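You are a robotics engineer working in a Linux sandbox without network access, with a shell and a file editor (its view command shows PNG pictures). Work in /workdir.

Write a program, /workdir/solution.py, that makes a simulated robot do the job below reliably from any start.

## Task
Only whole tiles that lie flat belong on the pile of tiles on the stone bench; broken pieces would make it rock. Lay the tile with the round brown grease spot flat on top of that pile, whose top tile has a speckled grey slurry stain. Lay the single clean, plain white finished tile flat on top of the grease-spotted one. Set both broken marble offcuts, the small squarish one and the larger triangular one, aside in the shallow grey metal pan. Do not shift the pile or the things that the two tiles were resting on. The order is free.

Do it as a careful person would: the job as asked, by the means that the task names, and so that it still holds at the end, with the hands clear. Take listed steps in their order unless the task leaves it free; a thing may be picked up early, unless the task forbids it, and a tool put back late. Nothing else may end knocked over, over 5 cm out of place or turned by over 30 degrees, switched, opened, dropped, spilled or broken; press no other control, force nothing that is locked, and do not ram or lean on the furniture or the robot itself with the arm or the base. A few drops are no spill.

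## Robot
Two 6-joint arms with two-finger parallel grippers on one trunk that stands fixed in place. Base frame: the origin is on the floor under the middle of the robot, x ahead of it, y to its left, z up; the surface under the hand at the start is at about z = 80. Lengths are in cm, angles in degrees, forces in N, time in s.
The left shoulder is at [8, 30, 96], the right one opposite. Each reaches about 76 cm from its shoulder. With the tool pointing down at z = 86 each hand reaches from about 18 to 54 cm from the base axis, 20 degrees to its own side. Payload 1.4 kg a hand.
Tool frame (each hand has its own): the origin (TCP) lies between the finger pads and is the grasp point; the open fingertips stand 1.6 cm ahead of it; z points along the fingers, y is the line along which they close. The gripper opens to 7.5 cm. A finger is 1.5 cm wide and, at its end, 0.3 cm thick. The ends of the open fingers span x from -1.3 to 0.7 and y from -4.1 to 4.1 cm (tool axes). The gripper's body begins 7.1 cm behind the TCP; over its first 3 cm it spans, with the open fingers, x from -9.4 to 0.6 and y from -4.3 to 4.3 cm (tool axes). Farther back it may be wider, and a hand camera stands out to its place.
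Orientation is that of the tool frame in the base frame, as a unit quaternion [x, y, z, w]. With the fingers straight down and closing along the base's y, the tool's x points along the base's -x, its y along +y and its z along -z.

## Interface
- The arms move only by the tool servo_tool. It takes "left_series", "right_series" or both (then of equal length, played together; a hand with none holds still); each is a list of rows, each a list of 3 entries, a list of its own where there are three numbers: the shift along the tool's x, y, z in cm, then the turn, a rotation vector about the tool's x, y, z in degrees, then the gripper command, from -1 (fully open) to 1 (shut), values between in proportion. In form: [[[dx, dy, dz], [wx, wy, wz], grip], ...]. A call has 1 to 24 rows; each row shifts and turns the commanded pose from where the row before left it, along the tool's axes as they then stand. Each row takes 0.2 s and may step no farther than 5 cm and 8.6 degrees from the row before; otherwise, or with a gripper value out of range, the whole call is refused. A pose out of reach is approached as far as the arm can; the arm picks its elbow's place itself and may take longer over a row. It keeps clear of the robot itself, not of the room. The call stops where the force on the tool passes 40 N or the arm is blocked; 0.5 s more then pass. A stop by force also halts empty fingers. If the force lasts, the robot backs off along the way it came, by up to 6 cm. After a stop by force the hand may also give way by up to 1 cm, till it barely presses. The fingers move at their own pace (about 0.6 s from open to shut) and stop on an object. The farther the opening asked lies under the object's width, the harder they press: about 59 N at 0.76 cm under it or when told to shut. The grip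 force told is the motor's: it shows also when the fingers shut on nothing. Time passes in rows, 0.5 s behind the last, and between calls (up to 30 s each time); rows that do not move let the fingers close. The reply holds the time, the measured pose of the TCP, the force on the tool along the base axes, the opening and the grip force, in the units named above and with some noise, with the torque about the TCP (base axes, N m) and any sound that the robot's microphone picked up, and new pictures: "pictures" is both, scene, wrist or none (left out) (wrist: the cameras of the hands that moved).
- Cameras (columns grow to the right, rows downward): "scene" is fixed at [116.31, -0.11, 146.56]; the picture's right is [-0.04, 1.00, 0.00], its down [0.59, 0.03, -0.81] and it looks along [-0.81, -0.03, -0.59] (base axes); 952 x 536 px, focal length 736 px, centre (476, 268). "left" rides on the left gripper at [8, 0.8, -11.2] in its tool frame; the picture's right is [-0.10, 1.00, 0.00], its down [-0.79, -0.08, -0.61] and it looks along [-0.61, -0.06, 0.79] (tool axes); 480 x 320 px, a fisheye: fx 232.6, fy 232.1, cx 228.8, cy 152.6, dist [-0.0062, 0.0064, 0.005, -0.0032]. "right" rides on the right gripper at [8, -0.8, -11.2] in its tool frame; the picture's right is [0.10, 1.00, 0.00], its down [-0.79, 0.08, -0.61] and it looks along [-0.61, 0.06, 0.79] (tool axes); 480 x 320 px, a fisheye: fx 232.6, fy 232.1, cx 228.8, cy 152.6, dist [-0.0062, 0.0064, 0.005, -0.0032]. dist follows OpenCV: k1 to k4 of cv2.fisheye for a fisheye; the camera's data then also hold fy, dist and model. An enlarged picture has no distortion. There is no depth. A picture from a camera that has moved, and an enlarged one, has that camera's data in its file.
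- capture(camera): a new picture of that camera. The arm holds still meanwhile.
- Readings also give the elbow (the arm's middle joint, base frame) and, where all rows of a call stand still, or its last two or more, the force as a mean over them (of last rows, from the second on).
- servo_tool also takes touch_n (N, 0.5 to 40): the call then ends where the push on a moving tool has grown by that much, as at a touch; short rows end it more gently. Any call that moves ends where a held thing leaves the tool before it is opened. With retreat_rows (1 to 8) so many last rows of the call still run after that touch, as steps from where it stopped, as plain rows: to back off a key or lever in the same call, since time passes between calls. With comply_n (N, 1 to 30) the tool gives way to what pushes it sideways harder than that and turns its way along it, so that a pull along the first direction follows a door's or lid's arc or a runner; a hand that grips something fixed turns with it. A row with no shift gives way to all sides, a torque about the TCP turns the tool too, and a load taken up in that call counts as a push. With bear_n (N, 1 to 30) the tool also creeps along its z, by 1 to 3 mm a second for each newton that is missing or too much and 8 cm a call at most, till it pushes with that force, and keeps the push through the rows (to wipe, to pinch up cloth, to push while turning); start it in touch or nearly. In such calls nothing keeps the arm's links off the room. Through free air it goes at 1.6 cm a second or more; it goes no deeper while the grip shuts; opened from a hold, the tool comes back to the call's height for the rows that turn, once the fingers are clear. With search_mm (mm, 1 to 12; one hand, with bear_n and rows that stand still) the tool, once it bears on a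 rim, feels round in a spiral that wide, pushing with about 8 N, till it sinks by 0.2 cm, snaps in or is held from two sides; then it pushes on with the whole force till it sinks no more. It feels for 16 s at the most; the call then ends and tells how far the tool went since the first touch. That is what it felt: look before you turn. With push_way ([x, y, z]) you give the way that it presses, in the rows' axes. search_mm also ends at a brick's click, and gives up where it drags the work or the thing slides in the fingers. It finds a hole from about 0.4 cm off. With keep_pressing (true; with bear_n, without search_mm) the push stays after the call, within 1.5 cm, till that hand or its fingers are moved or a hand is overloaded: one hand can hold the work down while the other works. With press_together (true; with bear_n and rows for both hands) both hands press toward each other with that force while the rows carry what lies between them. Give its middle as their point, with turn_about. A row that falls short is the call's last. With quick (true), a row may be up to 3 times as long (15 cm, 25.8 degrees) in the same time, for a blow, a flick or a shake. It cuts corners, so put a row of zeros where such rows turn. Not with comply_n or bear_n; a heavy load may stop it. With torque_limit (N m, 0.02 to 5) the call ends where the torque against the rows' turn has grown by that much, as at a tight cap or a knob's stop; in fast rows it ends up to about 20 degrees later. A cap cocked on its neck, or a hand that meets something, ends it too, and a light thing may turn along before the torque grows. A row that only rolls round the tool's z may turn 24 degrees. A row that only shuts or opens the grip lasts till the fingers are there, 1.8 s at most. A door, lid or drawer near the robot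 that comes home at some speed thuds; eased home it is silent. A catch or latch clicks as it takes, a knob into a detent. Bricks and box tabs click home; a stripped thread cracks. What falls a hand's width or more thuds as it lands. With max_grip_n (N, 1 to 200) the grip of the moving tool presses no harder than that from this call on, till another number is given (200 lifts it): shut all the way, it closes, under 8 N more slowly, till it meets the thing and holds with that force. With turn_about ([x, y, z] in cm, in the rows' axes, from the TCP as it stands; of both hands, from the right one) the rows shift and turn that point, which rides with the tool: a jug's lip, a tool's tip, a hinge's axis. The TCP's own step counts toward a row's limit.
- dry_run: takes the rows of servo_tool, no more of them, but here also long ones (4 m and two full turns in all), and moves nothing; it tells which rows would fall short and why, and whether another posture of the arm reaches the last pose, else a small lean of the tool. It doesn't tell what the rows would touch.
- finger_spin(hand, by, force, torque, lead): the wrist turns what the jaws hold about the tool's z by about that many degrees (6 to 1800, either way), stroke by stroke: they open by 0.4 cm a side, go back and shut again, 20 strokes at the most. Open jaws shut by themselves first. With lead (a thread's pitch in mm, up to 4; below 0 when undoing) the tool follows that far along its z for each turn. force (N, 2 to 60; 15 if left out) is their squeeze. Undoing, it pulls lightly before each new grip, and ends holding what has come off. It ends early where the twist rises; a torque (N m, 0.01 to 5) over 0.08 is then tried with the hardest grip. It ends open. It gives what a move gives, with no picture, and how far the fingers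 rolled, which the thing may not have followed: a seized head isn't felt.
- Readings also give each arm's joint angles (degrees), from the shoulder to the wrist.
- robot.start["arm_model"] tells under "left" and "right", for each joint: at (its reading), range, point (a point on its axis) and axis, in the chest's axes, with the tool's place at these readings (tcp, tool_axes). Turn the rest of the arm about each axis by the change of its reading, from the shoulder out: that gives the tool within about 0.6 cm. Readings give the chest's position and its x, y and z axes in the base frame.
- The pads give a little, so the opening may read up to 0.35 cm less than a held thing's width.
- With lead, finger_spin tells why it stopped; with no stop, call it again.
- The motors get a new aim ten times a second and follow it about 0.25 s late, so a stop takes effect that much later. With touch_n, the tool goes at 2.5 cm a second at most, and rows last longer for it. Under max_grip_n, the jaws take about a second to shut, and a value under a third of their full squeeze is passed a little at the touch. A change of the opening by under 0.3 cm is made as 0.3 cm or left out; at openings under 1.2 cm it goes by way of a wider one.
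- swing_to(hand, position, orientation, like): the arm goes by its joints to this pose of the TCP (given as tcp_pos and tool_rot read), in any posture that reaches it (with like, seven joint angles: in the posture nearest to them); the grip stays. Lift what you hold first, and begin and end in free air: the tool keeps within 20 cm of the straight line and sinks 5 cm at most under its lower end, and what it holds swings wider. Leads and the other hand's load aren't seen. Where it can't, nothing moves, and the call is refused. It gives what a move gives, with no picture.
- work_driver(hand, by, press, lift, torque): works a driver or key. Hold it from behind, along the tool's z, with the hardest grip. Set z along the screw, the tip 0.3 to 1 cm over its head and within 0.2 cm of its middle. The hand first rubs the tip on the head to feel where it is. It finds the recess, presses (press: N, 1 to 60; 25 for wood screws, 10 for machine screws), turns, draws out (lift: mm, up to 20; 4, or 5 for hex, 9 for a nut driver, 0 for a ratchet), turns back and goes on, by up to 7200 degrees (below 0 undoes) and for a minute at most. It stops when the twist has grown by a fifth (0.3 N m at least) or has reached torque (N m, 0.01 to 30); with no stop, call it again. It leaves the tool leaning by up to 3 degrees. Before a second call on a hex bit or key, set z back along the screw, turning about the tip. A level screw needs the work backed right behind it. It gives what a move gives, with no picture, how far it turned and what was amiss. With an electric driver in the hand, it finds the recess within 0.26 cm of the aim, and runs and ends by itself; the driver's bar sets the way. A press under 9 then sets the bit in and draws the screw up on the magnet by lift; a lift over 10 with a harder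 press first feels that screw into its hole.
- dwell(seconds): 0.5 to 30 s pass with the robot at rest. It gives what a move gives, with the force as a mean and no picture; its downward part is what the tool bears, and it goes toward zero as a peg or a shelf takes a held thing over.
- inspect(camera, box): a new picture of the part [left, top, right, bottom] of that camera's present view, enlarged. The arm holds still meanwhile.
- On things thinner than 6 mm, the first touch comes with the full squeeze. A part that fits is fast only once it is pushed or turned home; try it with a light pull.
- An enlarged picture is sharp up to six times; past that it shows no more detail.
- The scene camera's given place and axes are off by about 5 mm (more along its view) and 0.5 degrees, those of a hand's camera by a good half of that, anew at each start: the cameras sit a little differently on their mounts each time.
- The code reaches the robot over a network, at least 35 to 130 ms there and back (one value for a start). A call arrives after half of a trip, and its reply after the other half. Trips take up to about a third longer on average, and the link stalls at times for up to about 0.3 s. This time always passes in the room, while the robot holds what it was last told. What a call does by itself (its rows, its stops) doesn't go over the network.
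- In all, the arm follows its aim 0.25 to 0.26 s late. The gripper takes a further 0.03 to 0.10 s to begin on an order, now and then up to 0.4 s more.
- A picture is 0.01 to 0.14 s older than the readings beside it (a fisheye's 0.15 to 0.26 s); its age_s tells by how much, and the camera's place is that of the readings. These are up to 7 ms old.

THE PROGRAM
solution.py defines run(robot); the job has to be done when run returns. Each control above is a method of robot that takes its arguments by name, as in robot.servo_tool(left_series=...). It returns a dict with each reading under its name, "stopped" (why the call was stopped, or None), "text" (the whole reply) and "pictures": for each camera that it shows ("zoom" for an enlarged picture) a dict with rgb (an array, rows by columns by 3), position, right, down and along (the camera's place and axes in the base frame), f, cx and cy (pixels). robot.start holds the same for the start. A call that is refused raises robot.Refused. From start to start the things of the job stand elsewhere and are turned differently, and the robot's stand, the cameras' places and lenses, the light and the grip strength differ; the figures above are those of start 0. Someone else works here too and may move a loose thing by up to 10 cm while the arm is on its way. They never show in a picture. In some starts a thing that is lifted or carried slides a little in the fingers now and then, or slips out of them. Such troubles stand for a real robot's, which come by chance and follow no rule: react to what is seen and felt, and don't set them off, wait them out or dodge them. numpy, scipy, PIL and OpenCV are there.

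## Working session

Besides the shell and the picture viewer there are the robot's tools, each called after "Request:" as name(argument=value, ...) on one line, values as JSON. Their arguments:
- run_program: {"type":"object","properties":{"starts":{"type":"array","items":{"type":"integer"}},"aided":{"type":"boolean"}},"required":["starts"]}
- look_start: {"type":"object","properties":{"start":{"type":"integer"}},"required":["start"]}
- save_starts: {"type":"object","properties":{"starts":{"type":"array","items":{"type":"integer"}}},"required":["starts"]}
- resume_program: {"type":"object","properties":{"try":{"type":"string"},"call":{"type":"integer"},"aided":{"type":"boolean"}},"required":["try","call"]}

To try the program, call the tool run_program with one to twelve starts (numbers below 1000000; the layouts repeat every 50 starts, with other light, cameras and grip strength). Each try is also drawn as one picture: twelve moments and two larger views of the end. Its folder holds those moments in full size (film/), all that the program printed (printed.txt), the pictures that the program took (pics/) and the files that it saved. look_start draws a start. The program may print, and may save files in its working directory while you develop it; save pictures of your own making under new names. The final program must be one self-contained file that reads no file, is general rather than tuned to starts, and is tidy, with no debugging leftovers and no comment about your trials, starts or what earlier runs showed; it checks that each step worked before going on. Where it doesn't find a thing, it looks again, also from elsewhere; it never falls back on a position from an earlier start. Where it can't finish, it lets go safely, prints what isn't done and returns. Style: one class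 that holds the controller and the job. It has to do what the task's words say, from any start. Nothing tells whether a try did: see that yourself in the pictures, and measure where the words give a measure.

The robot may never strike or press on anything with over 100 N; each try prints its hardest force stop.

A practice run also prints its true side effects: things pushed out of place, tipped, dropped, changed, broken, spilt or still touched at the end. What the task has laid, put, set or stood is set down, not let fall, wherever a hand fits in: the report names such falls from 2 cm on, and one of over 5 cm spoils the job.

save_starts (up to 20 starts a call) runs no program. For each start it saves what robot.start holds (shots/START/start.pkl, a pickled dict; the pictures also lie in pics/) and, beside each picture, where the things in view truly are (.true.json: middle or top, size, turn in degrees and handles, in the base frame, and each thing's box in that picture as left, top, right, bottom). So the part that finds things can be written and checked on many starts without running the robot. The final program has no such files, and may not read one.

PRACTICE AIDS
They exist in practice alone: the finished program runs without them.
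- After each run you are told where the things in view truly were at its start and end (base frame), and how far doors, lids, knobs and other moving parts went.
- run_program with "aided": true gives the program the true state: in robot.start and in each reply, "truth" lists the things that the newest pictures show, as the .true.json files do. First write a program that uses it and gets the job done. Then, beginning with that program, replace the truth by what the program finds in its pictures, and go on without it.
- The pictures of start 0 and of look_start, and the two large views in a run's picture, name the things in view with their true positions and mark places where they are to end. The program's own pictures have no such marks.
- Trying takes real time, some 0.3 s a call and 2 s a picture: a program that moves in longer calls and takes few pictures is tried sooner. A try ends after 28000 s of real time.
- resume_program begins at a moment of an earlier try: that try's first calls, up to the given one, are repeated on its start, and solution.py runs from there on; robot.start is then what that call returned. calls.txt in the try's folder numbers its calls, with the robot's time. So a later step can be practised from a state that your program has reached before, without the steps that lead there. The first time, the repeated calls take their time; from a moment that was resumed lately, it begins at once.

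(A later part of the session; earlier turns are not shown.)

```bash
cd /workdir; cat src/70_offcuts.py src/80_job.py
```

```text
    # -------------------------------------------------------------- the offcuts

    @staticmethod
    def clasps(offcut):
        """Ways to take an offcut by its edges, with the fingertips just clear of the bench, or
        a fallen one also by its faces: the tool's pose in the offcut's axes, the offcut's span as
        the jaws start to shut, the skew by which they may turn it, and its width after that."""
        normals, found = outward(offcut.outline), []
        for yaw, roll in product(range(0, 360, 20) if offcut.fallen else (), (-90, 90)):
            grip = hand_pose(-SLAB / 2 * UP, yaw, 0, roll) @ pose([0.1, 0, -1.1])
            found.append(Record(grip=grip, span=2.5 * SLAB, skew=0, width=SLAB))
        for corner, normal in zip(offcut.outline, normals):
            depths = (corner - offcut.outline) @ normal
            if depths.max() > OPEN - 2:
                continue
            parallel = (normals @ normal).min() < -0.94
            through = np.zeros(2) if parallel else offcut.outline[depths.argmax()]
            across = np.degrees(np.arctan2(normal[1], normal[0]))
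            for side, skew, pitch in product((-90, 90), range(-44, 45, 11) if parallel else (-8, 0, 8),
                                             (90, 80, 70, 60, 53, 46, 42, 100, 112, 124)):
                grip = hand_pose([*through, 0], across + side + skew, pitch)
                spread = (offcut.outline - through) @ grip[:2, 1]
                grip = grip @ pose([0.1, (spread.min() + spread.max()) / 2, -1.1])
                tips = apply(grip, np.array([[x, 0, FINGER_TIP] for x in (FINGER_EDGE, FINGER_X[-1])]))
                found.append(Record(grip=shifted(grip, (0.15 - SLAB - tips[:, 2].min()) * UP),
                                    span=np.ptp(spread), skew=skew, width=depths.max()))
        return found

    @staticmethod
    def descent(tools):
        """The poses by which a hand comes down to one near the bench: from where it looks,
        from where it carries, and lower."""
        path = [shifted(tools, height * UP) for height in (4.0, 2.0, 0.0)]
        return np.stack([path[0] @ pose([0, 0, -5.5]), *path], -3)

    def room_in_pan(self, points, offcut):
        """How far points lie inside the pan's walls and away from the other offcut."""
        room = -outside(self.prism(self.things["pan"])[0], points) - PAN_WALL
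        for name in (OFFCUTS.keys() & self.things.keys()) - {offcut.name}:
            room = np.minimum(room, outside(self.prism(self.things[name])[0], points))
        return room

    def in_pan(self, offcut):
        corners = self.prism(offcut)[0]
        return offcut.holder is None and outside(self.prism(self.things["pan"])[0], corners).max() < 0.5

    def plan_stowing(self, hand, offcut, grip, width):
        """The best pose of a hand for setting an offcut down in the pan, with its cost.
        It is laid flat; one that was picked up leaning or on edge is let down at a slant."""
        source, opening, margin = self.where(offcut), width + 1.4, 0.35 if offcut.holder else 0.7
        spots = np.array(list(product(np.arange(-6, 6.1, 0.75), np.arange(-3.75, 3.8, 0.75), [0])))
        spots, turns = apply(self.things["pan"].pose, spots), np.arange(-180, 180, 12)[:, None]
        attitude = leaned(source, 52 if offcut.fallen else 0)
        wheres = grounded(offcut.outline, pose(spots, turn(turns[..., None] * UP) @ attitude))
        fingers = apply(grip, self.finger_points(opening))
        shape = np.concatenate([self.rim(offcut), fingers[apply(wheres[0, 0], fingers)[:, 2] < BENCH + PAN_HEIGHT]])
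        wheres = shifted(wheres, (PAN_FLOOR + 0.1) * UP)
        room = self.room_in_pan(apply(wheres, shape), offcut).min(-1)
        costs = 14 * np.maximum(2.0 - room, 0) + 0.03 * np.abs(turns) + 0.6 * norm((spots - place(source))[:, :2])
        if not any(self.is_done(name) for name in OFFCUTS if name != offcut.name):
            corners = apply(np.linalg.inv(wheres) @ self.things["pan"].pose, at_height(0.55 * PAN, 0))
            costs += 5 * (8 - outside(offcut.outline, corners).max(-1))
        tools, costs = wheres[room > margin] @ grip, costs[room > margin]
        spare = self.leeway(hand, self.descent(tools)[:, 1::2]).min(-1) if len(tools) else costs
        costs = costs + 1.5 * np.maximum(10 - spare, 0) + self.stretch(hand, tools)
        order = np.flatnonzero(spare > 2)[np.argsort(costs[spare > 2])][:400]
        for first in range(0, len(order), 40):
            chosen = order[first:first + 40]
            gaps = self.clearance(hand, self.descent(tools[chosen])[:, 1:], opening, [offcut.name]).min(-1)
            if gaps.max() > 0.85 * margin:
                best = chosen[np.argmin(costs[chosen] + 12 * np.maximum(1.5 - gaps, 0) + 1000 * (gaps < 0.85 * margin))]
                return Record(tool=tools[best], cost=costs[best])
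        return None

    def footprints(self, offcut):
        """The outline and height of each other thing on the bench."""
        others = [thing for thing in self.things.values() if thing is not offcut and thing.holder is None]
        return [(outline, top - BENCH) for outline, _, top in map(self.prism, others)]

    def open_spots(self, offcut, start):
        """Places on the bench, the best first, where an offcut would lie in the open, not far
        from the start and near the pan."""
        spots = np.array(list(product(range(34, 55, 2), range(-40, 41, 2), start[2:])))
        crowding = sum(np.maximum(5 + min(height, 6) - outside(outline, spots), 0)
                       for outline, height in self.footprints(offcut))
        ways = norm(spots - start) + 1.3 * norm(spots - place(self.things["pan"].pose))
        return spots[np.argsort(8 * crowding + ways)]

    def plan_parking(self, hand, offcut, grip, width):
        """A pose of a hand for setting an offcut down in the open, with its cost."""
        source = offcut.origin if offcut.holder else offcut.pose
        turns = turn(np.array([[0], [-25], [25], [-50], [50], [-75], [75]]) * UP)
        wheres = pose(self.open_spots(offcut, place(source))[:50, None], turns @ axes(source))
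        paths = self.descent(wheres.reshape(-1, 4, 4) @ grip)
        load = Record(outline=offcut.outline, pose=np.linalg.inv(grip))
        for path in paths[self.leeway(hand, paths).min(-1) > 5][:30]:
            if self.clearance(hand, path, width + 1.4, [offcut.name], load).min() > 1:
                return Record(tool=path[-1], cost=0.0)
        return None

    def clasp_plans(self, offcut):
        """The clasps with which an arm can take the offcut, the cheapest first."""
        options, plans = self.clasps(offcut), []
        paths = self.descent(offcut.pose @ np.array([option.grip for option in options]))
        pitches = np.degrees(np.arctan2(-paths[:, -1, 2, 2], -paths[:, -1, 2, 0]))
        for hand in HANDS:
            detours = norm(step_between(self.tool(hand), paths[:, 0])[:, 3:]) > 15
            spares = self.leeway(hand, paths).min(-1)
            for i, play in product(np.flatnonzero(spares > 2), (2.6, 1.6)):
                opening = min(OPEN, options[i].span + play)
                gap = self.clearance(hand, paths[i], opening, [offcut.name]).min()
                cost = (0.15 * abs(pitches[i] - 85) + 0.6 * abs(options[i].skew) + 5 * (2.6 - play)
                        + 1.5 * max(10 - spares[i], 0) + 12 * max(1.5 - gap, 0) + 5 * detours[i]
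                        + self.stretch(hand, paths[i, -1]))
                if gap > (0.4 if self.setbacks[offcut.name] else 0.7):
                    plans.append(Record(**vars(options[i]), hand=hand, opening=opening, path=paths[i], cost=cost))
        return sorted(plans, key=lambda plan: plan.cost)

    def carry_plans(self, offcut):
        """Clasps with which an arm can take the offcut to the pan or, failing that and only
        after a setback, to a better place on the bench."""
        clasps = self.clasp_plans(offcut)[:80]
        for planner in (self.plan_stowing, self.plan_parking)[:1 + self.setbacks[offcut.name]]:
            plans = []
            for plan in clasps:
                end = len(plans) < 6 and planner(plan.hand, offcut, plan.grip, plan.width)
                if end:
                    plan.cost += end.cost
                    plans.append(plan)
            if plans:
                return plans
        return []

    def plan_offcut(self, offcut):
        plans = self.carry_plans(offcut)
        if not plans:
            raise Setback(f"no way to take the {offcut.name} to the pan")
        return min(plans, key=lambda plan: plan.cost)

    def rakes(self, offcut, way):
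        """Tool poses with both fingertips just behind an offcut, for sliding it along the way."""
        angles = np.array(list(product(range(-90, 91, 5), (42, 48, 55, 65, 80), range(-180, 180, 8))))
        tools = hand_pose([0, 0, 0], *angles.T) @ pose([0, 0, -FINGER_TIP])
        tools = tools[(np.abs(tools[:, 2, 1]) < 0.45) & (np.abs(tools[:, :3, 1] @ way) < 0.6)]
        points = apply(tools, self.finger_points(NARROW))
        lowest = points[..., 2].min(1, keepdims=True)
        front = np.where(points[..., 2] < lowest + SLAB, points @ way, -np.inf).max(1, keepdims=True)
        back = (at_height(offcut.outline, 0) @ axes(offcut.pose).T @ way).min()
        tools = shifted(tools, place(offcut.pose) + (back - 0.6 - front) * way + (0.3 - SLAB - lowest) * UP)
        return tools[lowest[:, 0] > -0.8]

    def plan_raking(self, offcut):
        """A hand and its way for raking an offcut into the open."""
        shifts = self.open_spots(offcut, place(offcut.pose)) - place(offcut.pose)
        shifts = shifts[(norm(shifts) > 4) & (norm(shifts) < 22)]
        swept = apply(offcut.pose, self.rim(offcut)) + np.linspace(0, 1, 12)[:, None, None, None] * shifts[:, None]
        gaps = np.array([outside(outline, swept).min(-1) for outline, _ in self.footprints(offcut)])
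        plans, tried = [], []
        for shift in shifts[(gaps >= np.minimum(gaps[:, :1] - 0.2, 1.0)).all((0, 1))]:
            if plans or any(norm(shift - other) < 3.5 for other in tried):
                continue
            tried.append(shift)
            for hand in HANDS:
                tools = self.rakes(offcut, unit(shift))
                tools = tools[self.leeway(hand, tools) > 5]
                for tool in tools[np.argsort(self.clearance(hand, tools, NARROW))[-20:]] if len(tools) else ():
                    path, end = self.descent(tool), shifted(tool, shift)
                    way = np.concatenate([path, self.between(tool, end, 10), self.descent(end)])
                    gap = self.clearance(hand, way, NARROW, [offcut.name]).min()
                    if gap > 0.1 and self.leeway(hand, way).min() > 2:
                        detour = norm(step_between(self.tool(hand), path[0])[3:]) > 15
                        cost = (25 * max(1.5 - gap, 0) + 15 * norm(tool[:3, 1] @ np.c_[UP, unit(shift)])
                                + 5 * detour + self.stretch(hand, tool))
                        plans.append(Record(hand=hand, path=path, shift=shift, opening=NARROW, cost=cost))
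        if not plans:
            raise Setback(f"no way to rake the {offcut.name} into the open")
        return min(plans, key=lambda plan: plan.cost)

    def rake_offcut(self, offcut):
        """Slide an offcut out of a place where the jaws cannot get round it."""
        plan = self.approach(offcut, self.plan_raking)
        hand, grip = plan.hand, np.linalg.inv(offcut.pose) @ plan.path[-1]
        self.descend(hand, offcut, grip)
        self.creep(hand, shifted(self.tool(hand), plan.shift), pace=0.5, settle=1)
        offcut.pose = shifted(offcut.pose, plan.shift - 0.6 * unit(plan.shift))
        self.reach(hand, shifted(self.tool(hand), -unit(plan.shift)), pace=0.5)
        for tool in self.descent(self.tool(hand))[1::-1]:
            self.reach(hand, tool, pace=1.2, settle=1)
        if not self.find_offcut(offcut.name, [self.capture(hand)]):
            raise Setback(f"the {offcut.name} did not come along")

    def descend(self, hand, offcut, grip):
        """Come down to a pose by an offcut, following it with the hand's camera."""
        self.reach(hand, self.descent(offcut.pose @ grip)[1], settle=1)
        self.sight(hand, offcut, close=True)
        for stage, pace in ((2, 1.0), (3, 0.7)):
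            self.reach(hand, self.descent(offcut.pose @ grip)[stage], pace, settle=stage)
            self.follow(hand, offcut)
        self.reach(hand, offcut.pose @ grip, pace=0.5, settle=1)

    def take_offcut(self, offcut):
        """Come down over an offcut and shut the fingers on it."""
        plan = self.approach(offcut, self.plan_offcut)
        hand = plan.hand
        self.descend(hand, offcut, shifted(plan.grip, 0.3 * UP))
        self.reach(hand, shifted(offcut.pose @ plan.grip, -0.25 * UP), pace=0.3)
        self.shut(hand, plan.width)
        if not plan.width - 1.0 < self.width(hand) < plan.span + 0.8:
            raise Setback(f"the fingers did not close on the {offcut.name}")
        skew = plan.skew if self.width(hand) < plan.width + 0.3 else 0
        self.take_hold(hand, offcut, offcut.pose @ pose(rotation=turn(skew * UP)), [0.3, 0.4, 0.3, 3, 1, 5])
        self.arms[hand].borne = 1.0

    def stowing_pose(self, offcut):
        """Where to let a held offcut go in the pan; if there is no such place, it is put aside."""
        hand = offcut.holder
        stowing = self.plan_stowing(hand, offcut, np.linalg.inv(offcut.pose), self.width(hand))
        if stowing is None:
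            self.park_offcut(offcut)
            raise Setback(f"the {offcut.name} needs another grip to go into the pan")
        return stowing.tool

    def park_offcut(self, offcut):
        """Set an offcut down in the open, or else where it was."""
        hand, grip = offcut.holder, np.linalg.inv(offcut.pose)
        parking = self.plan_parking(hand, offcut, grip, self.width(hand))
        self.set_offcut_down(offcut, parking.tool if parking else offcut.origin @ grip)

    def set_offcut_down(self, offcut, tool):
        """Lower an offcut and let it go; the finger under a slanting one is drawn out lengthwise."""
        hand, path = offcut.holder, self.descent(tool)
        retreat = [tool @ pose([0, 0, -4]) if offcut.fallen else path[1], path[0]]
        self.travel(hand, path[1], room=1.2, pace=2.0)
        self.reach(hand, path[2], pace=1.0, settle=1)
        self.reach(hand, path[3], pace=0.7, settle=2)
        self.let_go(offcut, place(tool @ offcut.pose)[2] - 0.1)
        self.grip(hand, min(OPEN, self.width(hand) + 1.4), steps=2)
        for tool in retreat:
            self.reach(hand, tool, pace=1.2, settle=1)

    def stow_offcut(self, offcut):
        """Take an offcut to the pan, set it down there and see that it lies inside."""
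        if offcut.holder is None and self.setbacks[offcut.name] and not self.carry_plans(offcut):
            self.rake_offcut(offcut)
            offcut = self.things[offcut.name]
        if offcut.holder is None:
            self.take_offcut(offcut)
        hand = offcut.holder
        self.reach(hand, shifted(self.tool(hand), (BENCH + SLAB + 4.0 - place(self.where(offcut))[2]) * UP), 1.0, 1)
        self.check_hold(offcut)
        self.travel(hand, self.descent(self.stowing_pose(offcut))[1], room=1.2, pace=2.0)
        self.check_hold(offcut)
        if not (self.confirm_pan(self.capture(hand)) or self.find_pan([*self.sweep()])):
            raise Setback("the pan is not where it was")
        self.make_room_for(hand)
        self.set_offcut_down(offcut, self.stowing_pose(offcut))
        self.sight(hand, offcut)
        if not self.in_pan(offcut):
            raise Setback(f"the {offcut.name} is not in the pan")

    # -------------------------------------------------------------- the job

    def is_done(self, name):
        if name in TILES:
            return name in self.stacked
        return {name, "pan"} <= self.things.keys() and self.in_pan(self.things[name])

    def left_to_do(self):
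        return [name for name in (*OFFCUTS, *TILES) if not self.is_done(name)]

    def held(self):
        return [arm.load for arm in self.arms.values() if arm.load]

    def next_thing(self):
        """What is in a hand, or else what has given the least trouble and may be done now."""
        if self.held():
            return self.held()[0].name
        ready = [name for name in self.left_to_do()
                 if self.setbacks[name] < PATIENCE and (name != TILES[1] or self.is_done(TILES[0]))]
        return min(ready, key=lambda name: self.setbacks[name], default=None)

    def bring(self, name):
        """Bring one thing to its place."""
        if not {name, "pan" if name in OFFCUTS else "pile"} <= self.things.keys():
            raise Setback(f"the {name} or its place was not found")
        (self.stow_offcut if name in OFFCUTS else self.stack_tile)(self.things[name])

    def back_off(self, hand):
        """Open an empty hand that is close to something and draw it back along its fingers."""
        tool = self.tool(hand)
        if self.clearance(hand, tool, OPEN) < 2:
            self.grip(hand, min(OPEN, self.width(hand) + 2))
            self.line(hand, shifted(tool, 6 * unit(0.2 * UP - tool[:3, 2])), pace=1.0)

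    def put_back(self, thing):
        """Set a tile down where it was taken from, or an offcut on the bench."""
        if thing.name in OFFCUTS:
            self.park_offcut(thing)
            return
        hand = thing.holder
        for tool in self.carry_path(self.tool(hand), thing.origin @ np.linalg.inv(thing.pose))[1:]:
            self.line(hand, tool, pace=1.0, settle=2)
        self.release_tile(thing, place(thing.origin)[2], 0)

    def free_hands(self, keep=False):
        """Note what has slipped out, put back what is still held (unless it is to be kept),
        and take the empty hands clear."""
        self.call("dwell", seconds=0.5)
        for thing in self.held():
            if self.width(thing.holder) < 0.4:
                self.let_go(thing, place(thing.origin)[2])
            elif not keep:
                self.put_back(thing)
        for hand in HANDS:
            if self.arms[hand].load is None:
                self.back_off(hand)

    def recover(self, name):
        """After a setback: go on once more with what is held, or else look everything over."""
        self.setbacks[name] += 1
        self.free_hands(keep=self.setbacks[name] % 2)
        if not self.held():
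            self.review()

    def attempt(self, step, *arguments):
        """Run a step.  False after a setback, a refused call or a calculation that has no result."""
        try:
            step(*arguments)
        except (Setback, self.robot.Refused, ValueError) as setback:
            print("Setback:", setback)
            return False
        return True

    def work(self):
        """Bring each thing to its place, until a last look finds them all there."""
        if self.attempt(self.survey) or self.attempt(self.survey):
            for _ in range(ATTEMPTS):
                name = self.next_thing()
                if name is None:
                    break
                if not self.attempt(self.bring, name):
                    self.attempt(self.recover, name)
                elif not self.left_to_do():
                    self.attempt(self.review)
        self.attempt(self.free_hands)
        for hand in HANDS:
            self.attempt(self.rest, hand)
        print("Not done: " + ", ".join(self.left_to_do()) if self.left_to_do() else "Done.")


def run(robot):
    TileJob(robot).work()
```

```bash
cd /workdir; cat src/30_find.py
```

```text
    # -------------------------------------------------------------- finding things

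    def from_above(self, view, kind, z, region, cell):
        """A channel redrawn as a map of the plane at height z, with rows along y: the map,
        the cells' places, and which cells the camera sees."""
        grid = np.stack(np.meshgrid(np.arange(*region[:2], cell), np.arange(*region[2:], cell)), -1)
        spots = pixels(view.picture, view.camera, at_height(grid, z)).astype(np.float32)
        flat = cv2.remap(view.channels[kind], spots[..., 0], spots[..., 1], cv2.INTER_LINEAR,
                         borderMode=cv2.BORDER_REPLICATE)
        coarse = at_height(grid[::3, ::3], z)
        shown = self.visible(view, coarse.reshape(-1, 3)).reshape(coarse.shape[:2])
        return flat, grid, shown.repeat(3, 0).repeat(3, 1)[:len(grid), :grid.shape[1]]

    def score_map(self, view, kind, outline, z, region, cell, yaws, unseen=0.15):
        """How well an outline at height z fits at each cell: the score, its yaw and the cell's
        place.  It scores by its weakest sides, so that a blotch or a corner does not pass."""
        flat, grid, shown = self.from_above(view, kind, z, region, cell)
        flat = cv2.GaussianBlur(flat, (0, 0), 0.7)
        pad = int(norm(outline).max() / cell) + 3
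        rows, columns = flat.shape

        def moved(image, step):
            matrix = np.float32([[1, 0, -step[0]], [0, 1, -step[1]]])
            return cv2.warpAffine(image, matrix, (columns, rows), borderMode=cv2.BORDER_REPLICATE)

        def along(padded, spots):
            corners = np.round(spots / cell).astype(int) + pad
            return sum(padded[j:j + rows, i:i + columns] for i, j in corners) / len(corners)

        cover = np.pad(shown.astype(np.float32), pad)
        best, best_yaw = np.zeros(flat.shape, np.float32), np.zeros(flat.shape)
        for yaw in yaws:
            corners = outline @ turn(yaw * UP)[:2, :2].T
            score = np.ones(flat.shape, np.float32)
            for start, end, normal in zip(corners, np.roll(corners, -1, 0), outward(corners)):
                step = normal * {"pan": 1.2 / cell, "rim": 2, "marble": 1.5}[kind]
                inner, outer = moved(flat, -step), moved(flat, step)
                if kind == "pan":
                    contrast = np.tanh((inner + outer) / 2 - np.abs(inner - outer) / 4 - flat)
                elif kind == "rim":
                    contrast = np.tanh(flat - np.minimum(inner, outer))
                else:
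                    contrast = np.tanh(inner - outer) * np.clip(inner - 2.6, 0, 1)
                spots = start + np.linspace(0.12, 0.88, 8 if kind == "marble" else 14)[:, None] * (end - start)
                side = along(np.pad(contrast * shown, pad), spots) + unseen * (1 - along(cover, spots))
                score *= np.maximum(side, 0.01)
            best_yaw[score > best] = yaw
            best = np.maximum(best, score)
        return best ** (1 / len(outline)), best_yaw, at_height(grid, z)

    def search(self, views, *arguments, **options):
        """The best place for an outline in any of the views, as (score, pose)."""
        found = []
        for view in views:
            scores, yaws, places = self.score_map(view, *arguments, **options)
            index = np.unravel_index(scores.argmax(), scores.shape)
            found.append((scores[index], pose(places[index], turn(yaws[index] * UP))))
        return max(found, key=lambda fit: fit[0])

    def tile_faces(self, views, heights):
        """The three places on which the views agree best that a tile's top face lies there."""
        total, strongest, yaws = 0.0, 0.0, 0.0
        for view in views:
            scores, yaw, places = map(np.array, zip(*(self.score_map(
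                view, "marble", TILE, z, TILE_REGION, 0.4, range(0, 180, 6)) for z in heights)))
            total = total + gaussian_filter(maximum_filter(scores ** 2, (2, 7, 7)), (0.6, 2.5, 2.5), mode="nearest")
            yaws, strongest = np.where(scores > strongest, yaw, yaws), np.maximum(scores, strongest)
        found = []
        for _ in range(3):
            index = np.unravel_index(total.argmax(), total.shape)
            offsets = places - places[index]
            yaw = yaws.ravel()[(strongest * (norm(offsets) < 2.5)).argmax()]
            found.append(pose(places[index], turn(yaw * UP)))
            total[norm(offsets[..., :2]) < 11] = 0
        return found

    def stain(self, views, face):
        """How much darker in blue a face's middle is than its border, by the sharpest views."""
        grid = np.array(list(product(np.linspace(-6.3, 6.3, 43), np.linspace(-4.8, 4.8, 33))))
        points, total, weights = apply(face.pose, at_height(grid, 0)), 0.0, 1e-9
        for view in views:
            shown = self.visible(view, points, face)
            middle, border = shown[norm(grid) < 3], shown[norm(grid) > 5]
            if middle.mean() > 0.8 and border.mean() > 0.3:
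                spots = pixels(view.picture, view.camera, points)
                blue = sample(view.rgb[..., 2], spots)
                weight = np.linalg.eigvalsh(np.cov(spots.T))[0]
                total += weight * (1 - np.percentile(blue[norm(grid) < 3][middle], 10)
                                   / np.median(blue[norm(grid) > 5][border]))
                weights += weight
        return total / weights

    def recognise(self, views, tile):
        """Whether the face that shows in a tile's place is its own, and not the pile's top one."""
        own, beneath = self.stains[tile.name], self.stains[self.top]
        return (self.stain(views, tile) - beneath) * (own - beneath) > 0.35 * (own - beneath) ** 2

    def rack_under(self, views, face):
        """How well a wooden rack under the face explains the views, and where it stands."""
        (x, y, top), cell = place(face.pose) - SLAB * UP, 0.4
        wood = other = 0
        for view, z in product(views, (top - 0.8, BENCH + 0.8)):
            flat, grid, shown = self.from_above(view, "rack", z, around(face.pose, 20), cell)
            wood, other = wood + (shown & (flat > 1)), other + (shown & (flat <= 1))
        evidence = np.clip((wood - 2.0 * other) / (wood + other + 1), -1, 1).astype(np.float32)
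        found = []
        for yaw in heading(levelled(face.pose)) + np.array([0, -6, 6, -12, 12]):
            kernel = outside(RACK, (grid - [x, y])[22:-21, 22:-21] @ turn(yaw * UP)[:2, :2]) < 0
            score = cv2.filter2D(evidence, -1, (kernel / kernel.sum()).astype(np.float32))
            score[norm(grid - [x, y]) > 9] = -1
            index = np.unravel_index(score.argmax(), score.shape)
            found.append((score[index], pose([*grid[index], top], turn(yaw * UP))))
        return max(found, key=lambda fit: fit[0])

    def fit_faces(self, views, need):
        """Add the three tile faces, and go through the views again with the readings of their
        time to place the faces exactly.  An early false match spoils the later ones, so the best
        of several orders is kept.  False, and all is undone, unless the faces are borne out."""
        faces = self.tile_faces(views, np.arange(BENCH + 1, BENCH + 19, 1.5))
        present, before, fits = self.reply, (self.state, self.doubt), []
        for first in range(0, len(views), len(views) // 5 + 1):
            self.things, (self.state, self.doubt), shares = {}, before, {}
            for number, where in enumerate(faces):
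                self.add_thing(number, "marble", TILE, SLAB, where, [1.2, 1.2, 1.4, 0.05, 0.05, 4], TILE_MASS)
            for view, face in product(views[first:] + views[:first], self.things.values()):
                self.reply = view.reply
                shares.setdefault(face.name, []).extend(self.observe(view, [face]).values())
            if all(seen and np.median(seen) > need for seen in shares.values()):
                fits.append((np.mean(sum(shares.values(), [])), self.things, self.state, self.doubt))
        _, self.things, self.state, self.doubt = max(fits, key=lambda fit: fit[0], default=(0, {}, *before))
        for view in views:
            self.reply = view.reply
            self.refresh(view)
        self.reply = present
        return bool(fits)

    def name_tiles(self, views):
        """Tell the three faces apart by their stains and by what they lie on, and add the supports."""
        faces = list(self.things.values())
        stains = {face.name: self.stain(views, face) for face in faces}
        racks = {face.name: self.rack_under(views, face) for face in faces}
        clean, *stained = sorted(faces, key=lambda face: stains[face.name])
        pile, spotted = sorted(stained, key=lambda face: stains[face.name] + max(racks[face.name][0], 0) / 2)
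        self.things = {}
        self.stains = {name: stains[face.name] for name, face in zip(("pile", *TILES), (pile, spotted, clean))}
        for face, name in ((spotted, TILES[0]), (clean, TILES[1])):
            (score, rack), top = racks[face.name], place(face.pose)[2] - SLAB
            if score > 0.1:
                self.add_thing(name + " support", "rack", RACK, top - BENCH, rack, [1.1, 1.1, 0.1, 0.05, 0.05, 4])
            else:
                self.add_thing(name + " support", "wheel", WHEEL, top - BENCH, shifted(face.pose, -SLAB * UP),
                               [0.9, 0.9, 0.05, 0.05, 0.05, 0.05])
            face.name, self.things[name] = name, face
        pile.name, pile.height, self.things["pile"] = "pile", place(pile.pose)[2] - BENCH, pile

    def find_pan(self, views):
        """Search the views for the pan, whose walls show as dark bands.  True if it was found."""
        score, where = self.search(views, "pan", PAN, BENCH + PAN_HEIGHT / 2, WITHIN_REACH, 0.25, range(0, 180, 3))
        if score > 0.55:
            self.add_thing("pan", "pan", PAN, PAN_HEIGHT, shifted(where, PAN_HEIGHT / 2 * UP), [0.4] * 6)
        return score > 0.55

    def confirm_pan(self, view):
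        """Whether a close view, which may show only a part of the pan's rim, bears its place out."""
        pan = self.things["pan"]
        score, where = self.search([view], "rim", PAN, BENCH + PAN_HEIGHT, around(pan.pose, 13), 0.2,
                                   heading(pan.pose) + np.arange(-6, 7, 1.5), unseen=0.5)
        if score > 0.58 and norm(place(where) - place(pan.pose)) < 2:
            pan.pose = where
            return True
        return False

    def find_offcut(self, name, views):
        """Search the views for an offcut, if need be also upside down.  True if it was found."""
        self.forget(name)
        fits = []
        for outline in (OFFCUTS[name], OFFCUTS[name][::-1] * [-1, 1]):
            if not fits or fits[0][0] < 0.9:
                score, where = self.search(views, "marble", outline, BENCH + SLAB, WITHIN_REACH, 0.2, range(0, 360, 6))
                fits.append((score - 0.04 * len(fits), where, outline))
        score, where, outline = max(fits, key=lambda fit: fit[0])
        if score < 0.9 and len(views) > 1 and self.find_fallen(name, views):
            return True
        if score > LIKENESS[name]:
            self.add_thing(name, "offcut", outline, SLAB, where, [0.9, 0.9, 0.1, 0.05, 0.05, 5], OFFCUT_MASS)
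        return name in self.things

    def find_tile(self, name, views):
        """Search for a tile on its support, on the pile and on the bench.  True if it was found."""
        self.forget(name)
        for base in (self.things[name + " support"], self.things[self.top]):
            score, where = self.search(views, "marble", TILE, place(base.pose)[2] + SLAB,
                                       around(base.pose, 18), 0.4, range(0, 180, 4))
            if score > 0.75 and outside(self.prism(base)[0], place(where)) < 0:
                tile = self.add_thing(name, "marble", TILE, SLAB, where, [0.8, 0.8, 0.3, 1, 1, 4], TILE_MASS)
                if self.recognise(views, tile):
                    return True
                del self.things[name]
        return self.find_fallen(name, views)

    def edge_field(self, views, grid, cell):
        """What the views agree on at each place of a grid in space, as four rows: the way in which
        brightness rises there, and a matrix M for which d M d rates an edge along d.  It is blank
        close to the known things, and counts against an edge inside them."""
        field, count = 0, 1.5
        for view in views:
            slope = cv2.Sobel(view.channels["offcut"], -1, 1, 0) + 1j * cv2.Sobel(view.channels["offcut"], -1, 0, 1)
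            slope /= np.hypot(np.abs(slope), 1.0)
            spots = pixels(view.picture, view.camera, grid)
            coarse = grid[::3, ::3, ::3]
            shown = self.visible(view, coarse.reshape(-1, 3)).reshape(coarse.shape[:3])
            shown = shown[np.ix_(*(np.minimum((np.arange(n) + 1) // 3, (n - 1) // 3) for n in grid.shape[:3]))]
            span = cell * view.picture["f"] / norm(grid.mean((0, 1, 2)) - place(view.camera))
            blur = float(np.clip(0.4 * span, 0.7, 3))
            single, double = (sample(gaussian_filter(slope.conj() ** power, blur) * blur, spots)[..., None]
                              for power in (1, 2))
            motion = unit(np.stack(np.gradient((spots @ [1, 1j]).astype(np.complex64)), -1)) * 2 ** 0.5
            rows = np.concatenate([single, -double * motion], -1) * shown[..., None]
            field, count = field + (rows[..., None] * motion[..., None, :]).real, count + shown
        field /= count[..., None, None]
        room = self.room(grid)
        field[room < 0.7] = np.eye(4, 3, -1) * np.minimum(room[room < 0.7, None, None] + 0.6, 0)
        return field

    @staticmethod
    def rate_slab(outline, poses, field, origin, cell):
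        """How well a slab at these poses fits an edge field: by edges along all its sides and,
        the more so the smaller it is, by faces that are brighter the more they look up."""
        top, foot = np.split(slab_corners(outline), 2)
        starts, ends = np.array([top, foot, top]), np.array([np.roll(top, -1, 0), np.roll(foot, -1, 0), foot])
        points = np.linspace(starts, ends, 11, axis=2)[:, :, 1::2]
        ways, normals, ups = unit(ends - starts)[0], at_height(outward(outline), 0), np.tile(UP, (len(top), 1))
        faces = np.array([[ups, -ups, normals], [normals, normals, np.roll(normals, 1, 0)]])
        into_faces = np.array([[-normals, -normals, ways], [-ups, ups, -np.roll(ways, 1, 0)]])
        cells = np.round((apply(poses, points.reshape(-1, 3)) - origin) / cell).astype(int)
        cells = np.ravel_multi_index(np.moveaxis(cells, -1, 0), field.shape[:3], mode="clip")
        edges = field.reshape(-1, 4, 3)[cells.reshape(len(poses), *points.shape[:3])].mean(3)
        ways = ways @ np.swapaxes(axes(poses), -1, -2)
        sides = np.einsum("nsi,nsij,nsj->ns", ways, edges[:, :2, :, 1:].mean(1), ways)
        light = np.maximum(np.einsum("fesi,ni->nfes", faces, poses[:, 2, :3]), 0) ** 2
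        rise = np.einsum("nfes,fesi,nesi->n", light, into_faces, edges[..., 0, :] @ axes(poses)[:, None])
        share = min(0.5, 1.6 / norm(outline).max())
        return ((np.maximum(sides, -0.03) + 0.04).prod(1) ** ((1 - share) / len(outline))
                * (np.maximum(rise / light.sum((1, 2, 3)), -0.01) + 0.04) ** share)

    def fit_slab(self, outline, views, near):
        """The best pose near a place for a slab that touches the bench in any attitude, and its
        score: the best of many guesses climb through ever sharper copies of the edge field."""
        size = 2 * norm(outline).max()
        cell, (left, right, front, back) = 0.2 + size / 77, around(near, 12 + size / 2)
        grid = np.moveaxis(np.mgrid[left:right:cell, front:back:cell, BENCH - cell:BENCH + 0.9 * size + 1:cell], 0, -1)
        field, origin = self.edge_field(views, grid, cell), grid[0, 0, 0]
        x, y, yaw, tilt = self.random.uniform([left, front, 0, 0], [right, back, 360, 180], (150000, 4)).T
        lowest = self.random.choice(np.degrees(np.arctan2(*outward(outline).T)), len(x))
        rotations = Rotation.from_euler("ZXZ", np.c_[yaw, tilt, lowest + 180], degrees=True).as_matrix()
        crowd = grounded(outline, pose(np.c_[x, y, 0 * x], rotations))
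        for stage, blur in enumerate(np.geomspace(max(size / 14, 0.5), cell / 2, 6)):
            soft = gaussian_filter(field, (blur / cell,) * 3 + (0, 0)) * float(np.hypot(1, blur / cell))

            def rate(poses):
                return np.concatenate([self.rate_slab(outline, part, soft, origin, cell)
                                       for part in np.array_split(poses, len(poses) // 4000 + 1)])

            crowd = crowd[np.argsort(-rate(crowd))[:int(1000 / 1.6 ** stage)]]
            for _ in range(4):
                steps = self.random.normal(0, blur * np.repeat([0.7, 100 / size], 3), (len(crowd), 16, 6))
                brood = grounded(outline, nudged(crowd[:, None], steps * np.linspace(0, 1.2, 16)[:, None]))
                crowd = brood[np.arange(len(crowd)), rate(brood.reshape(-1, 4, 4)).reshape(-1, 16).argmax(1)]
        scores = rate(crowd)
        return scores.max(), crowd[scores.argmax()]

    def find_fallen(self, name, views):
        """Search near its last place for a tile or offcut that leans on something or stands on
        edge.  True if it was found.  A tile's x axis is made to point down or away."""
        if name not in self.last_places:
            return False
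        outline = OFFCUTS.get(name, TILE)
        score, where = self.fit_slab(outline, views, self.last_places[name])
        if score < 0.18 or name in OFFCUTS and abs(where[2, 2]) > 0.98:
            return False
        if name in TILES:
            x, z = np.sign([where[0, 0] - where[2, 0], where[2, 2]])
            where = where @ pose([0, 0, min(z, 0) * SLAB], np.diag([x, x * z, z]))
        kind, mass = ("marble", TILE_MASS) if name in TILES else ("offcut", OFFCUT_MASS)
        self.add_thing(name, kind, outline, SLAB, where, [0.6, 0.6, 0.3, 3, 3, 3], mass).fallen = True
        return True

    def sweep(self, higher=0):
        """Views of the bench from several places of each empty hand, and then from the scene
        camera with those hands out of the way.  After a setback the places vary a little."""
        empty = [hand for hand in HANDS if self.arms[hand].load is None]
        for hand, ((x, y, z), yaw, pitch) in product(empty, OUTLOOKS):
            x, y = (x, y) + self.random.uniform(-3, 3, 2) * any(self.setbacks.values())
            outlook = hand_pose([x, y * SIDES[hand], BENCH + z + higher], yaw * SIDES[hand], pitch - 2.5 * higher)
            self.make_room_for(hand)
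            if self.clearance(hand, outlook, OPEN) > 1 and self.leeway(hand, outlook) > 0:
                self.travel(hand, outlook)
                yield self.capture(hand)
        for hand in empty:
            self.rest(hand)
        yield self.capture("scene")

    def survey(self):
        """Find the pile, the two tiles and what they rest on, the pan and the offcuts."""
        self.things, views = {}, []
        for hand in HANDS:
            tool = self.tool(hand)
            self.reach(hand, shifted(tool, [-2, 0, BENCH + 20 - place(tool)[2]]), pace=3)
        for higher, need in ((0, 0.75), (6, FOUND)):
            views += self.sweep(higher)
            if self.fit_faces(views, need):
                break
        else:
            raise Setback("the pile and the two tiles were not all found")
        zooms = [(self.zoom_view(face), face) for face in self.things.values()]
        self.name_tiles(views + [view for view, face in zooms if view and self.observe(view, [face])])
        self.find_pan(views)
        for name in OFFCUTS:
            self.find_offcut(name, views)
        self.watch([self.things[name + " support"] for name in TILES])

    def review(self):
        """Look everything over, and search for what is not where it was."""
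        loose = {**dict.fromkeys(OFFCUTS, self.find_offcut), **dict.fromkeys(TILES, self.find_tile)}
        for name in loose.keys() & self.things.keys():
            self.loosen(self.things[name], [0.3, 0.3, 0, 0, 0, 2])
        for higher in (0, 6):
            views, votes = [], dict.fromkeys(loose, 0)
            for view in self.sweep(higher):
                views.append(view)
                for name, share in self.take_in(view).items():
                    votes[name] = votes.get(name, 0) + (1 if share >= FOUND else -0.6)
            found = [self.find_pan(views)]
            found += [votes[name] > 0 or name in self.stacked or find(name, views) for name, find in loose.items()]
            if all(found):
                break
        if self.stacked:
            top = self.things[self.stacked.pop()]
            if self.is_flush(top, 1.5) and (top.name == TILES[0] or votes[top.name] > 0 and self.recognise(views, top)):
                self.stacked.append(top.name)
```

```bash
cd /workdir; cat src/60_tiles.py
```

```text
    # -------------------------------------------------------------- holding

    def take_hold(self, hand, thing, where, deviations):
        thing.origin, thing.holder, thing.pose = thing.pose, hand, np.linalg.inv(self.tool(hand)) @ where
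        self.arms[hand].load, self.arms[hand].borne = thing, 0.0
        self.set_doubt(thing, deviations)

    def let_go(self, thing, z):
        """Note that a thing now lies flat with its top at height z."""
        where = self.where(thing)
        self.arms[thing.holder].load, thing.holder, thing.fallen = None, None, False
        thing.pose = pose([*place(where)[:2], z], turn(heading(where) * UP))
        self.set_doubt(thing, [0.7, 0.7, 0.1, 0.05, 0.05, 4])

    def check_hold(self, thing):
        """Make sure that a thing is still between the fingers, shut them again if they have
        gone slack, and see where it has slid to."""
        for _ in range(4):
            if self.reply[thing.holder + "_grip_force"] < 25:
                self.grip(thing.holder, 0.0)
        self.loosen(thing, [0.7, 0.05, 0.7, 3, 5, 3] if thing.name in TILES else [0.4, 0.1, 0.4, 2, 5, 2])
        if thing.name in TILES and self.watch([thing]).get(thing.name, 1) < FOUND:
            self.loosen(thing, [1.5, 0.1, 1.5, 6, 15, 6])
            self.watch([thing])
        self.look(thing.holder)
        if self.width(thing.holder) < 0.4:
            raise Setback(f"the {thing.name} slipped out of the fingers")

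    # -------------------------------------------------------------- the tiles

    @staticmethod
    def finger_face():
        z, x = np.meshgrid(np.arange(FINGER_TIP, -6.7, -0.3), np.arange(FINGER_EDGE, -9.5, -0.285))
        return np.c_[x.ravel(), 0 * x.ravel(), z.ravel()][(x >= np.interp(z, FINGER_Z, FINGER_X)).ravel()]

    def overhang(self, grips):
        """How far a tile must overhang the pile for the lower finger to stay clear of it."""
        points = apply(grips, self.finger_face())
        return np.where(np.abs(points[..., 1]) < 6.6, points[..., 0], -9).max(-1) + 7.5 + 0.7

    @staticmethod
    def seat(tile):
        """How a tile rests, with the end to be pinched towards its -x."""
        return tile.pose if tile.fallen else levelled(tile.pose)

    def pinches(self, tile):
        """Ways to pinch a tile by its faces clear of what it rests on: the tool's pose in the
        tile's axes, the opening, the overhang that the lower finger needs on the pile, and a cost.
        A fallen tile's pose is less sure, so the wider opening is the better one for it."""
        face = self.finger_face()
        spots = np.array(list(product(np.arange(-8, -4, 0.2), np.arange(-6.6, 6.7, 0.2), [-SLAB / 2])))
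        found = []
        for roll, yaw in product((-90, 90), range(-60, 61, 10)):
            grips = hand_pose(spots, yaw, 0, roll)
            points = apply(grips, face)[..., :2]
            under = outside(TILE, points) < 0
            count = under.sum(1)
            middle = (points * under[..., None]).sum(1) / np.maximum(count, 1)[:, None]
            spread = (points - middle[:, None]) * under[..., None]
            spread = np.swapaxes(spread, 1, 2) @ spread / np.maximum(count, 1)[:, None, None]
            sag = norm(np.linalg.solve(spread + 1e-3 * np.eye(2), middle[..., None])[..., 0])
            overhang = self.overhang(grips)
            usable = (count > 25) & (overhang < 5.2) & ~(under & (face[:, 2] < -4)).any(1)
            grips, overhang, sag = grips[usable], overhang[usable], sag[usable]
            for opening, penalty in ((4.7, 0), (3.2, 60)) if tile.fallen else ((3.2, 0),):
                fingers = apply(self.seat(tile) @ grips, self.finger_points(opening))
                gap = np.minimum(self.room(fingers, [tile.name]), fingers[..., 2] - BENCH - 1).min(1)
                cost = penalty + sag + 40 * np.maximum(0.9 - gap, 0) + 8 * np.maximum(overhang - 3.5, 0)
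                order = np.flatnonzero(gap > 0.5)[np.argsort(cost[gap > 0.5])]
                found += [Record(grip=grips[i], opening=opening, overhang=overhang[i], cost=cost[i])
                          for i in (order[::len(order) // 16 + 1] if tile.fallen else order[:40:4])]
        return found

    def laid_pose(self, overhang, tip=0):
        """Where the tile is to be when it is let go over the pile."""
        return tipped(levelled(self.things[self.top].pose) @ pose([-overhang, 0, SLAB]), 7.5, tip)

    @staticmethod
    def pinch_path(grip, normal=UP):
        """The poses from which a hand looks at a tile with this normal and slides on to it."""
        ahead = unit(grip[:3, 2] - (grip[:3, 2] @ normal) * normal)
        before = nudged(grip, np.r_[-4.5 * ahead, 4 * np.cross(normal, ahead)])
        return np.array([shifted(before, 8 * UP), before, grip])

    @staticmethod
    def carry_path(start, end):
        height = max(place(start)[2], place(end)[2]) + 3.5
        return np.array([start, *(shifted(tool, (height - place(tool)[2]) * UP) for tool in (start, end)), end])

    def along(self, corners):
        return np.concatenate([corners[:1], *(self.between(a, b, 6) for a, b in zip(corners, corners[1:]))])

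    def tip_costs(self, hand, paths, tiles):
        """The cost of each tilt of a tile, by how near to their stops it brings the joints."""
        spare = np.minimum(self.leeway(hand, paths[..., 1, :, :]), self.leeway(hand, paths[..., 2, :, :], tiles) + 2)
        return (2.5 * TIPS + self.stretch(hand, paths[..., 2, :, :])
                + 3 * np.maximum(6 - spare, 0) + 1000 * (spare < 1.5))

    def plan_tile(self, tile):
        """The cheapest pinch with which one arm can take the tile to the pile.  Where the wrist
        cannot hold the tool level, the tile is tipped as it is taken or laid."""
        seat, support = self.seat(tile), self.things[tile.name + " support"]
        pivot = min(7.5, apply(np.linalg.inv(seat) @ support.pose, at_height(support.outline, 0))[:, 0].max())
        options, plans = self.pinches(tile), []
        takes = np.array([[tipped(seat, pivot, tip) for tip in TIPS[:1 if tile.fallen else None]]] * len(options))
        lays = np.array([[self.laid_pose(option.overhang, tip) for tip in TIPS] for option in options])
        paths = [np.array([[self.pinch_path(where @ option.grip, normal) for where in row]
                           for option, row in zip(options, wheres)])
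                 for wheres, normal in ((takes, seat[:3, 2]), (lays, UP))]
        for hand in HANDS if options else ():
            costs, here = [self.tip_costs(hand, *ends) for ends in zip(paths, (takes, lays))], self.tool(hand)
            for option, take, lay, take_cost, lay_cost in zip(options, *paths, *costs):
                for tip, path, cost in zip(TIPS, take, take_cost):
                    detour = norm(step_between(here, path[0])[3:]) > 15
                    plans.append(Record(hand=hand, grip=option.grip, pivot=pivot, tip=tip, path=path,
                                        lay=lay[lay_cost.argmin()], opening=min(OPEN, option.opening + 0.45 * tip),
                                        cost=option.cost + cost + lay_cost.min() + 6 * detour))
        for plan in sorted(plans, key=lambda plan: plan.cost)[:400]:
            if plan.cost < 1000 and self.is_clear(plan, tile):
                return plan
        raise Setback(f"no way to pinch the {tile.name}")

    def is_clear(self, plan, tile):
        """Whether the arm can follow a plan for a tile without touching anything else."""
        carry = self.along(self.carry_path(plan.path[2], plan.lay[2]))
        stages = [(self.along(plan.path), plan.opening, None), (self.along(plan.lay[1:]), 4.0, None)]
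        if tile.fallen:
            stages += [(self.between(plan.path[2], shifted(plan.path[2], 5 * UP), 3), SLAB, None)]
        else:
            stages += [(carry, SLAB, None), (carry[4:-4], SLAB, Record(outline=TILE, pose=np.linalg.inv(plan.grip)))]
        return all(self.leeway(plan.hand, path).min() > 0
                   and self.clearance(plan.hand, path, opening, [tile.name], load).min() > 0.4
                   for path, opening, load in stages)

    def take_tile(self, tile):
        """Slide the fingers on to a tile, pinch it and take up its weight."""
        plan = self.approach(tile, self.plan_tile)
        hand = plan.hand

        def pinched():
            return tipped(self.seat(tile), plan.pivot, plan.tip)

        self.reach(hand, self.pinch_path(pinched() @ plan.grip, self.seat(tile)[:3, 2])[1], settle=2)
        self.sight(hand, tile, close=True)
        self.creep(hand, pinched() @ plan.grip, pace=0.8, settle=2)
        self.follow(hand, tile)
        self.shut(hand, SLAB + 0.1)
        if not 0.5 < self.width(hand) < 1.4:
            raise Setback(f"the fingers did not close on the {tile.name}")
        tile.pose = self.seat(tile)
        self.take_hold(hand, tile, pinched(), [0.1, 0.2, 0.1, 1, 1, 1])
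        self.bear(hand, 1.0)

    def plan_laying(self, tile):
        """Where to let the tile go, as it now sits in the fingers, and by how much it is tipped."""
        grip = np.linalg.inv(tile.pose)
        wheres = np.array([self.laid_pose(self.overhang(grip), tip) for tip in TIPS])
        paths = np.array([self.pinch_path(where @ grip) for where in wheres])
        best = self.tip_costs(tile.holder, paths, wheres).argmin()
        return wheres[best] @ grip, TIPS[best]

    def lay_tile(self, tile):
        """Carry a tile over the pile and lower it, checking at each stage how it sits in the fingers."""
        hand, here = tile.holder, self.tool(tile.holder)
        lifted = shifted(here, 5 * UP) if tile.fallen else self.carry_path(here, self.plan_laying(tile)[0])[1]
        self.reach(hand, lifted, pace=1.2, settle=1)
        self.check_hold(tile)
        goal = self.plan_laying(tile)[0]
        if tile.fallen:
            self.travel(hand, shifted(goal, 3.5 * UP), room=2.0, pace=1.5)
            tile.fallen = False
        self.reach(hand, shifted(goal, max(3.5, place(self.tool(hand))[2] - place(goal)[2]) * UP), pace=1.2, settle=1)
        for height in (1.3, 0.0):
            self.check_hold(tile)
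            goal, tip = self.plan_laying(tile)
            self.reach(hand, shifted(goal, height * UP), pace=0.8, settle=3)
        self.release_tile(tile, place(self.laid_pose(0))[2], tip)

    def release_tile(self, tile, z, tip):
        """Hand a tile's weight over, open the fingers little by little and draw them out."""
        hand, here = tile.holder, self.tool(tile.holder)
        self.bear(hand, 0.0)
        self.let_go(tile, z)
        for opening in np.geomspace(1.6, min(OPEN, 4.5 + 0.5 * tip), 4):
            self.grip(hand, opening)
            self.reach(hand, here)
        self.creep(hand, self.pinch_path(here)[1], pace=1.2, settle=1)
        self.reach(hand, self.pinch_path(here)[0], pace=1.2)

    def misfit(self, tile):
        """A tile's pose in the axes of the place where it would lie flush on the pile."""
        return np.linalg.inv(self.laid_pose(0)) @ levelled(tile.pose)

    def on_pile(self, tile):
        return not (tile.holder or tile.fallen) and (np.abs(place(self.misfit(tile))) < [7.0, 5.5, 0.7]).all()

    def is_flush(self, tile, tolerance):
        misfit = self.misfit(tile)
        return (self.on_pile(tile) and norm(place(misfit)[:2]) < tolerance
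                and abs(heading(misfit)) < 4.5 * tolerance)

    def push_path(self, tile, normal, pitch):
        """The poses by which a hand pushes one side of a tile into line: from where it looks, from
        where it starts, and where it ends.  An end is pushed with the sloping edges of both open
        fingers, a flank with the back of one."""
        edge = pose([*(normal * TILE[0]), 0], turn(np.degrees(np.arctan2(-normal[1], -normal[0])) * UP))
        grip = hand_pose([0, 0, 0], 0, pitch) @ pose([-np.interp(0.7, FINGER_Z, FINGER_X), 0, -0.7])
        if normal[1]:
            grip = pose([-NARROW / 2 - 0.5, 1.6 * normal[1], 0], turn(90 * normal[1] * UP)) @ grip
        start = levelled(tile.pose) @ edge @ pose([-RUN_UP, 0, 0])
        end = self.laid_pose(0) @ edge @ pose([-0.15, 0, 0])
        end = end @ pose([0, place(np.linalg.inv(end) @ start)[1], 0])
        return np.array([shifted(start, 5 * UP), start, end]) @ grip

    def plan_push(self, tile):
        """A hand and its way for pushing the side of the tile that juts out most."""
        normals, plans = outward(TILE), []
        juts = (apply(self.misfit(tile), at_height(TILE, 0))[:, :2] @ normals.T).max(0) - (TILE * normals).sum(1)
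        normal = normals[juts.argmax()]
        opening = NARROW if normal[1] else OPEN
        for hand, pitch in product(HANDS, (52, 48, 56, 60, 44, 66, 40)):
            path = self.push_path(tile, normal, pitch)
            spare = self.leeway(hand, self.along(path)).min()
            if spare > 0 and self.clearance(hand, self.along(path)[:7], opening).min() > 0.5:
                near = norm(place(self.tool(hand)) - place(path[0])) < 15
                cost = abs(pitch - 52) - min(spare, 12) + self.stretch(hand, path[2]) - 3 * near
                plans.append(Record(hand=hand, normal=normal, pitch=pitch, path=path, opening=opening, cost=cost))
        if not plans:
            raise Setback(f"no way to push the {tile.name} into line")
        return min(plans, key=lambda plan: plan.cost)

    def push_tile(self, tile):
        """Push a tile once towards its place on the pile."""
        plan = self.approach(tile, self.plan_push)
        self.reach(plan.hand, plan.path[1], settle=2)
        self.look(plan.hand)
        above, start, end = self.push_path(tile, plan.normal, plan.pitch)
        self.creep(plan.hand, end, pace=0.5, settle=1)
        for tool in (start, above):
            self.reach(plan.hand, tool)
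        push = place(end) - place(start)
        tile.pose = pose(place(tile.pose) + push * max(0, 1 - RUN_UP / norm(push)), axes(self.laid_pose(0)))
        self.set_doubt(tile, [0.7, 0.7, 0.1, 0.05, 0.05, 3])

    def stack_tile(self, tile):
        """Lay a tile on the pile, and push it until a picture shows it in line."""
        if tile.holder is None and not self.on_pile(tile):
            self.take_tile(tile)
        if tile.holder:
            self.lay_tile(tile)
        for pushes in range(5):
            view = self.zoom_view(tile)
            seen = view and self.observe(view, [tile]).get(tile.name, 0) >= FOUND and self.on_pile(tile)
            if not seen or not pushes and self.is_flush(tile, 2) and not self.recognise([view], tile):
                self.forget(tile.name)
                raise Setback(f"the {tile.name} is not on the pile")
            if self.is_flush(tile, min(0.8 + 0.1 * pushes + 0.2 * self.setbacks[tile.name], 1.4)):
                self.stacked.append(tile.name)
                return
            self.push_tile(tile)
        raise Setback(f"the {tile.name} is not in line with the pile")
```

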